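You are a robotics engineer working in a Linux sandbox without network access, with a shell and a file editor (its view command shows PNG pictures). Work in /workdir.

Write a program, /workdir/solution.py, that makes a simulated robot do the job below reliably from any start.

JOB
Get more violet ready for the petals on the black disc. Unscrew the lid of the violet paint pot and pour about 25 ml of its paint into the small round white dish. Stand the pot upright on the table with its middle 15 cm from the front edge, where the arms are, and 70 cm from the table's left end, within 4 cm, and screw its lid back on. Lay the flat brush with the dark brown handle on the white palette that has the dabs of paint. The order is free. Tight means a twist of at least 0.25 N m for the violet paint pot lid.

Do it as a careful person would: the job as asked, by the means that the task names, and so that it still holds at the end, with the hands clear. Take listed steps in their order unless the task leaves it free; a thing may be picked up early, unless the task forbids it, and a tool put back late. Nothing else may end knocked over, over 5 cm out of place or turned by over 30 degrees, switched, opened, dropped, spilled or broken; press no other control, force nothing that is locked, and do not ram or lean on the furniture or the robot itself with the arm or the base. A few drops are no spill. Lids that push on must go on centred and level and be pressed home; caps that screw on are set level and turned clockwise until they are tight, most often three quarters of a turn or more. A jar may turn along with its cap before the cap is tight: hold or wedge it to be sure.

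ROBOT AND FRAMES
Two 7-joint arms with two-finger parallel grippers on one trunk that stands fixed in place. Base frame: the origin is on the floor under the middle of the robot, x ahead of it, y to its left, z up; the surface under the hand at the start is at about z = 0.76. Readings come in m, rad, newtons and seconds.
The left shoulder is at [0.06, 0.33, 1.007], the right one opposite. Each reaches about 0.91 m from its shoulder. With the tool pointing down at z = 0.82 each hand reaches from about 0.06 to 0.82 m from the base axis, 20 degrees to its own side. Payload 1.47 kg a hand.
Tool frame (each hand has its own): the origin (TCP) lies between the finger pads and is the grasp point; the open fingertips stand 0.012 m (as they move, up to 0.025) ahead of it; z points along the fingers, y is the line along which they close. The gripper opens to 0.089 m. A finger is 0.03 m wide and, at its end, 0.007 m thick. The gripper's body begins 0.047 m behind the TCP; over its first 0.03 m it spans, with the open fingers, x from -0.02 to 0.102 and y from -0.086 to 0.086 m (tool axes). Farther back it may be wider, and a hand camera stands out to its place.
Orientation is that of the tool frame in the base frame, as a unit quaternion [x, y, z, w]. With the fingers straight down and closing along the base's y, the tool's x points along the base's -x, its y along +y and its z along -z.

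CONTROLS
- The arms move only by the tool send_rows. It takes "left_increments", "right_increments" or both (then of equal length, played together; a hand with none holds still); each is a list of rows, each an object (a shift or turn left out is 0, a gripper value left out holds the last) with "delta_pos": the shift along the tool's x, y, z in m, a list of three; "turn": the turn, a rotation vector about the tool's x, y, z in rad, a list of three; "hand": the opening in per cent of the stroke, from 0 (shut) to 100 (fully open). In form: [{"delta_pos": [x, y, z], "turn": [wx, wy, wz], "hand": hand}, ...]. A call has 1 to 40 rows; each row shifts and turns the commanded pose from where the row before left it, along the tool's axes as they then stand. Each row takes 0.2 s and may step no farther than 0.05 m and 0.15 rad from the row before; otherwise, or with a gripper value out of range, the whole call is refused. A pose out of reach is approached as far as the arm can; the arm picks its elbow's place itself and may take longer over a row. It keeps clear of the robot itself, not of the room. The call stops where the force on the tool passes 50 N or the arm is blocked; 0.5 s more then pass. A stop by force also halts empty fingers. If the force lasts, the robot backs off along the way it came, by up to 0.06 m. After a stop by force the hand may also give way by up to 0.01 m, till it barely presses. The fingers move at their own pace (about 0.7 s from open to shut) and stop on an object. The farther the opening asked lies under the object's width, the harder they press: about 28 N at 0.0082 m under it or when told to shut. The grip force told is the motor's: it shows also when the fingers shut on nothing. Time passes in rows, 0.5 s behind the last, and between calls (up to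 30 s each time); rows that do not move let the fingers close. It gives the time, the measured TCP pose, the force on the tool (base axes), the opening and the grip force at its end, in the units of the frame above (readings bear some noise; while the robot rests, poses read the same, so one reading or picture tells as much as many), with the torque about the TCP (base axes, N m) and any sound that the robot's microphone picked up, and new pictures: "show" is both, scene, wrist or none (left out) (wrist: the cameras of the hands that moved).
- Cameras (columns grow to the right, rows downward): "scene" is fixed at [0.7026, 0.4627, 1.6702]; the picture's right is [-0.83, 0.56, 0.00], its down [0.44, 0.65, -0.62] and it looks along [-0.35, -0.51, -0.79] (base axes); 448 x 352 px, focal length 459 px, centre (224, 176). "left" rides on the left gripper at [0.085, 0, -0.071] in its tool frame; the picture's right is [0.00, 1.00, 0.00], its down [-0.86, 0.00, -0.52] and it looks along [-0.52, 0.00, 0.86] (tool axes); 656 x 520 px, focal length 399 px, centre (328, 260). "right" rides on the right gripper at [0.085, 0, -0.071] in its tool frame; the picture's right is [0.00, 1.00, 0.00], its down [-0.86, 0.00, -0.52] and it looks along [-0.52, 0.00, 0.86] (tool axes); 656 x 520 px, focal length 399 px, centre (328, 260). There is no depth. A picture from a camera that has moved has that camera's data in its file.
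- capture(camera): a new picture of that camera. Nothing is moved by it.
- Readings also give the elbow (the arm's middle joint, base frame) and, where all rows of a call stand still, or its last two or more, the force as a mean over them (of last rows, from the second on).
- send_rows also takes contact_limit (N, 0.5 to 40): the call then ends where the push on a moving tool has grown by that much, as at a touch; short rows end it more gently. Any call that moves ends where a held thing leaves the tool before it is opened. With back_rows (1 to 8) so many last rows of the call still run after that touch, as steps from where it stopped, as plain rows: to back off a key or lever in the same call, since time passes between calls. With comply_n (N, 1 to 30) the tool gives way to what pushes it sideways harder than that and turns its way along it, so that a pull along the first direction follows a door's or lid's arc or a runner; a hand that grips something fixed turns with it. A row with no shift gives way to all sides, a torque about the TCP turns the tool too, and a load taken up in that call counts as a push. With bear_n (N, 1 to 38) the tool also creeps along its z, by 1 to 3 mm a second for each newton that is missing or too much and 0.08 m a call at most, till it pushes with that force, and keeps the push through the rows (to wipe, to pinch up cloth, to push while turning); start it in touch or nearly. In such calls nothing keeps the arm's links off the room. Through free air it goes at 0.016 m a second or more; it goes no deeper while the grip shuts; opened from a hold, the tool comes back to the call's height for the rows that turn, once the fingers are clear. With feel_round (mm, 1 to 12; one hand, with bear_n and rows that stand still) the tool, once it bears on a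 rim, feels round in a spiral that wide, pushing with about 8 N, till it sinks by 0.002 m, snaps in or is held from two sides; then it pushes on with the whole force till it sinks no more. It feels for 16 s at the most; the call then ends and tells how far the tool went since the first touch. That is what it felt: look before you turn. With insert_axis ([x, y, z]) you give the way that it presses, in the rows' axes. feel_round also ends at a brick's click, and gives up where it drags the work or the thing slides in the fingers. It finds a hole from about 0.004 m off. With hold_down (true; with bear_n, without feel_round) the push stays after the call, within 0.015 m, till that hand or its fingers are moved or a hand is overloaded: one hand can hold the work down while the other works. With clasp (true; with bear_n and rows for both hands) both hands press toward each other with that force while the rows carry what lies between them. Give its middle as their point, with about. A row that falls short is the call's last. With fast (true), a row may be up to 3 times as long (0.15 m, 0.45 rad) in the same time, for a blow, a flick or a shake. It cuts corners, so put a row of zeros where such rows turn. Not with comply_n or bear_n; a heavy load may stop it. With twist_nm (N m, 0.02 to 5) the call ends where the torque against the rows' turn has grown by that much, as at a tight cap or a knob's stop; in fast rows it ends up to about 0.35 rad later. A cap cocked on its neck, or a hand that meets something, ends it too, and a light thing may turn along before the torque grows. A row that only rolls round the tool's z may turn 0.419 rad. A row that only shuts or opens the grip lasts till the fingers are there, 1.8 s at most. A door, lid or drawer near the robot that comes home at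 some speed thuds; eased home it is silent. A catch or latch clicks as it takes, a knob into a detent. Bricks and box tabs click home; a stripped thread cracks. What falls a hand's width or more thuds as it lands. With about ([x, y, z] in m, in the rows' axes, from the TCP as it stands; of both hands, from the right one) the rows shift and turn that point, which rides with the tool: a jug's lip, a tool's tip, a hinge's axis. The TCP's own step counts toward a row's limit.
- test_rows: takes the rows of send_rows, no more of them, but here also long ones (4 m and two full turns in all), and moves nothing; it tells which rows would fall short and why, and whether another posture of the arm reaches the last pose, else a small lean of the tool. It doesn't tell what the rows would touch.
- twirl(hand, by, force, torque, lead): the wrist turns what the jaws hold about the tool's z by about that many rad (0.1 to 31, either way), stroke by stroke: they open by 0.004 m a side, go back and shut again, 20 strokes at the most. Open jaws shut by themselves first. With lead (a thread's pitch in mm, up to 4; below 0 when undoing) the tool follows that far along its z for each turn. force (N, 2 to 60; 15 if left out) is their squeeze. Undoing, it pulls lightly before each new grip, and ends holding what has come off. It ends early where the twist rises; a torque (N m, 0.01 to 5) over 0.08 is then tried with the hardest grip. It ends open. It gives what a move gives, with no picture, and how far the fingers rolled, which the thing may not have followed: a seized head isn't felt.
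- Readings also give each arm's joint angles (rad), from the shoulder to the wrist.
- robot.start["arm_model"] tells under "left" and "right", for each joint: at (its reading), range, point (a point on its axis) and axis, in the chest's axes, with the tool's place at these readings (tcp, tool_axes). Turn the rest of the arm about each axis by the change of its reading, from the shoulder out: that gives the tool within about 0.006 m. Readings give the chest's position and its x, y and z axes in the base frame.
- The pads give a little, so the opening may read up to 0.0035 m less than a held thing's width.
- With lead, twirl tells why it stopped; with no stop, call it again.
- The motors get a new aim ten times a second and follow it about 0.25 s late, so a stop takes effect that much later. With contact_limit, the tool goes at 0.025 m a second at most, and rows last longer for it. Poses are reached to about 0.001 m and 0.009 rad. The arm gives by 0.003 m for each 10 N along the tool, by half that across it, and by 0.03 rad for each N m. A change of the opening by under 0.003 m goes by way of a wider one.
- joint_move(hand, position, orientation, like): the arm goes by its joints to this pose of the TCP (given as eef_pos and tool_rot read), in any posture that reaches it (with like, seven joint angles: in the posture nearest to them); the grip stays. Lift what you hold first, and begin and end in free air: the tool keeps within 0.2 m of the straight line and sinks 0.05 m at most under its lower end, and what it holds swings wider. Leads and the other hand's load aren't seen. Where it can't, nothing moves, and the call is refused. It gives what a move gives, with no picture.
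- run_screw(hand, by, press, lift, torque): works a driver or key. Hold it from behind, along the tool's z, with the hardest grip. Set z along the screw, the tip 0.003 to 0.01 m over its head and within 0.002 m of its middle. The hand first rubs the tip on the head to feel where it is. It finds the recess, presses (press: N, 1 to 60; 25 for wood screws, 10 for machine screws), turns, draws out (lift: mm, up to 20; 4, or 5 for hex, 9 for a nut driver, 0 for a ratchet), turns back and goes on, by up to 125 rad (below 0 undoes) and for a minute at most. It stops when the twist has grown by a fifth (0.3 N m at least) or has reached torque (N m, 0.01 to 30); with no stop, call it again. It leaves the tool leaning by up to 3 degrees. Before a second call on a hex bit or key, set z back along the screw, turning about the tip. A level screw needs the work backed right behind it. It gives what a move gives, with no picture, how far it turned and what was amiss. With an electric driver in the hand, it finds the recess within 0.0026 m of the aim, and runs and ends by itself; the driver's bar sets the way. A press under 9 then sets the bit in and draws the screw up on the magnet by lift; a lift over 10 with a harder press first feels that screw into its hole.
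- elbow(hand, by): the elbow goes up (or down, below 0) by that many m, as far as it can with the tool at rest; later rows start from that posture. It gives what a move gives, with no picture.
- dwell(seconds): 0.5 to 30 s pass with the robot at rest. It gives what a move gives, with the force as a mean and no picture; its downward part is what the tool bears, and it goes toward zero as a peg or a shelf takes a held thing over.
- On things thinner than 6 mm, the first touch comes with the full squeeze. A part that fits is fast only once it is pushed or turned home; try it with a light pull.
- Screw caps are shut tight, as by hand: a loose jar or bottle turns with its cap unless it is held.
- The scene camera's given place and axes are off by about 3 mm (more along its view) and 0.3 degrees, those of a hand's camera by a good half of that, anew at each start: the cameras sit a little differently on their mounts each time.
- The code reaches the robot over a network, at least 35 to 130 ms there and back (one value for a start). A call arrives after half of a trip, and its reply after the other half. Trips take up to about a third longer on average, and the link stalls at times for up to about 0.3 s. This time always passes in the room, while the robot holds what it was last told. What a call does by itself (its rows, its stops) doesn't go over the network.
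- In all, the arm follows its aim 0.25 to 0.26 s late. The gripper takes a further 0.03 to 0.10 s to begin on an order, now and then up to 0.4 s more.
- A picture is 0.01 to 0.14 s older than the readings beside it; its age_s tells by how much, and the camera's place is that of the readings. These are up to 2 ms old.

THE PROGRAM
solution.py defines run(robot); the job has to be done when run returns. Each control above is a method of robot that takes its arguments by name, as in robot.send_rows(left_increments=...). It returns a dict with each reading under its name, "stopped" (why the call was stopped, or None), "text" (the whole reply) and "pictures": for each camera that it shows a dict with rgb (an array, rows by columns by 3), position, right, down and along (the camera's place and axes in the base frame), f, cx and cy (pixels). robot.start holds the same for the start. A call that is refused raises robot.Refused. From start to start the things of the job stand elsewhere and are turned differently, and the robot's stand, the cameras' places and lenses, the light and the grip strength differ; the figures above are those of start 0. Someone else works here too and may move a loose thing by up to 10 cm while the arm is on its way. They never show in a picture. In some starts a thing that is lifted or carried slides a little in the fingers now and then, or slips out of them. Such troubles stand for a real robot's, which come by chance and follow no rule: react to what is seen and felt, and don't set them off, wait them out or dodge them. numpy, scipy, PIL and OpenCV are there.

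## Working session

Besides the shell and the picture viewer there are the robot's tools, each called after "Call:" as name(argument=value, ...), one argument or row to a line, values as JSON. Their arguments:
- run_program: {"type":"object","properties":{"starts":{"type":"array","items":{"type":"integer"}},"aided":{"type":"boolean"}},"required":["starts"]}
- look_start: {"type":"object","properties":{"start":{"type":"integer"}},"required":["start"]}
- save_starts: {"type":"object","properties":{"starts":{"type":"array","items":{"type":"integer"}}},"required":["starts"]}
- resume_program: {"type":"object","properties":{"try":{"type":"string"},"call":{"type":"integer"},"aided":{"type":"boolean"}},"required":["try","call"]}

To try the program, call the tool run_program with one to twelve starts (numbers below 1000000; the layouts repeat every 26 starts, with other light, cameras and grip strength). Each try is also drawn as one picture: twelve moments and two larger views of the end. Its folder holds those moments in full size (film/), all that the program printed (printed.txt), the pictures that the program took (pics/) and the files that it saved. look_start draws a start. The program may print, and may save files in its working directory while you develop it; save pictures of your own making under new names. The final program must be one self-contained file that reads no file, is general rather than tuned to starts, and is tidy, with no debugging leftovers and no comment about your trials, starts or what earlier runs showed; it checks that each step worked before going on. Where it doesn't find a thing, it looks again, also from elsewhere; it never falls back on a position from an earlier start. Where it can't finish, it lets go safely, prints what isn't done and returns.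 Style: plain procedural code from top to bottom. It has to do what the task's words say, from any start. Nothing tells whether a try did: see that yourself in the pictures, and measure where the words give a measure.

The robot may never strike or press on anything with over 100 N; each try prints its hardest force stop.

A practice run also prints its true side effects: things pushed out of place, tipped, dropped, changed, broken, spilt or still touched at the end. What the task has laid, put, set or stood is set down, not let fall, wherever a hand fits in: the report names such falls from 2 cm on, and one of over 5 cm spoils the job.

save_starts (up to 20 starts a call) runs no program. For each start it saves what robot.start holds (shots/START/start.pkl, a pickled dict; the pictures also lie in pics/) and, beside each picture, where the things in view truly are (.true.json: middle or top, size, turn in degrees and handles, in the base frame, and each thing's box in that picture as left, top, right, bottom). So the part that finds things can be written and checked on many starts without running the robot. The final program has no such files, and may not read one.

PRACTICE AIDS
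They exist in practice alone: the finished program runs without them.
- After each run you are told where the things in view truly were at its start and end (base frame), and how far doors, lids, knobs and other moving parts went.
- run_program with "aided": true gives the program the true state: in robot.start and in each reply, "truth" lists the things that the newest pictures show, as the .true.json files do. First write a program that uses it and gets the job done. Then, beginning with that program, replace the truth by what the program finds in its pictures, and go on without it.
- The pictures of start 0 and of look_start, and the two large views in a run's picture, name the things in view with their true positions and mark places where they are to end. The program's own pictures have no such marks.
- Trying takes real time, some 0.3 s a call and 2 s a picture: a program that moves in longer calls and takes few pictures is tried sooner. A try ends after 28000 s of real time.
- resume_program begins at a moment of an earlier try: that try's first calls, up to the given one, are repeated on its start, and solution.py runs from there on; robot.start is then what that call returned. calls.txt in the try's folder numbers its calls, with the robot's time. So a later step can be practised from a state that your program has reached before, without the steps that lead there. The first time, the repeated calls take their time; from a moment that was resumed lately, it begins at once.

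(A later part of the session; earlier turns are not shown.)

View /workdir/v/b.png

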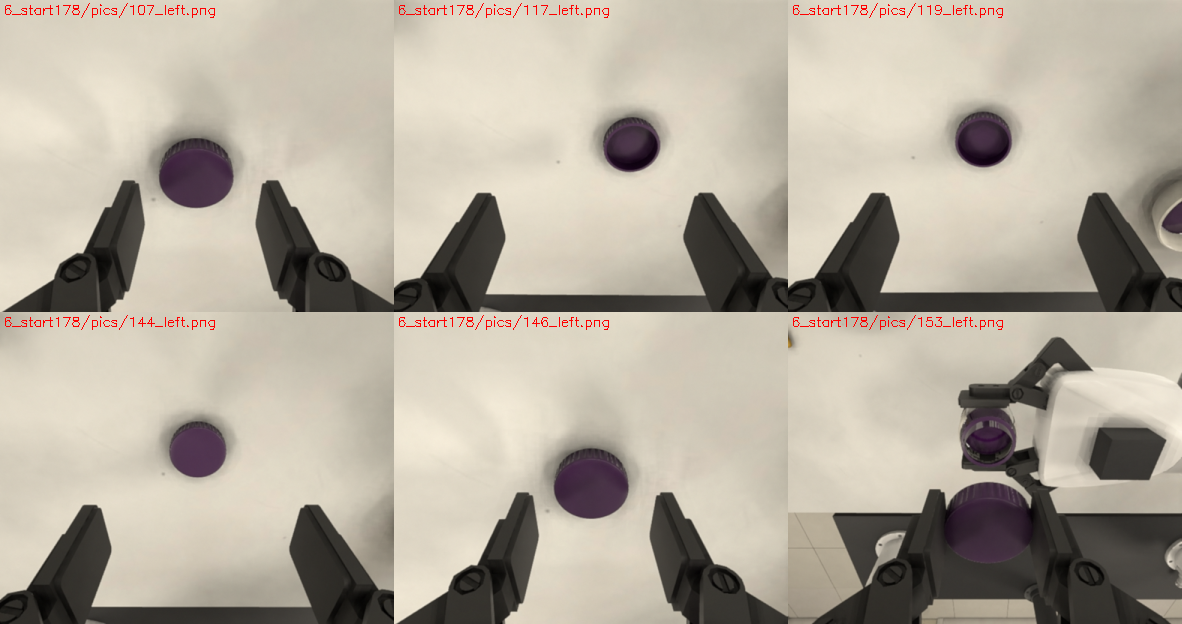

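```bash
cd /workdir && for d in runs/045_start169 runs/045_start172 runs/046_start175 runs/046_start177 runs/046_start181; do echo -n "${d##*start}: "; sed -n 91,102p $d/calls.txt | awk '{if(p)printf "%s(%.0fs) ",substr($4,1,5),$2-p; p=$2}'; echo; done; cmp solution.py runs/045_start152/solution.py && cmp solution.py runs/046_start186/solution.py && echo same file
```

```text
169: captu(0s) send_(9s) send_(4s) send_(3s) send_(4s) captu(0s) send_(8s) send_(18s) send_(4s) send_(2s) twirl(26s) 
172: captu(0s) send_(9s) send_(4s) send_(3s) send_(4s) captu(0s) send_(8s) send_(18s) send_(4s) send_(2s) twirl(26s) 
175: captu(0s) send_(9s) send_(4s) send_(3s) send_(4s) captu(0s) send_(11s) send_(18s) send_(4s) send_(2s) twirl(26s) 
177: captu(0s) send_(10s) send_(4s) send_(3s) send_(4s) captu(0s) send_(11s) send_(18s) send_(4s) send_(2s) twirl(26s) 
181: captu(0s) send_(10s) send_(4s) send_(3s) send_(4s) captu(0s) send_(10s) send_(18s) send_(4s) send_(2s) twirl(26s) 
same file
```

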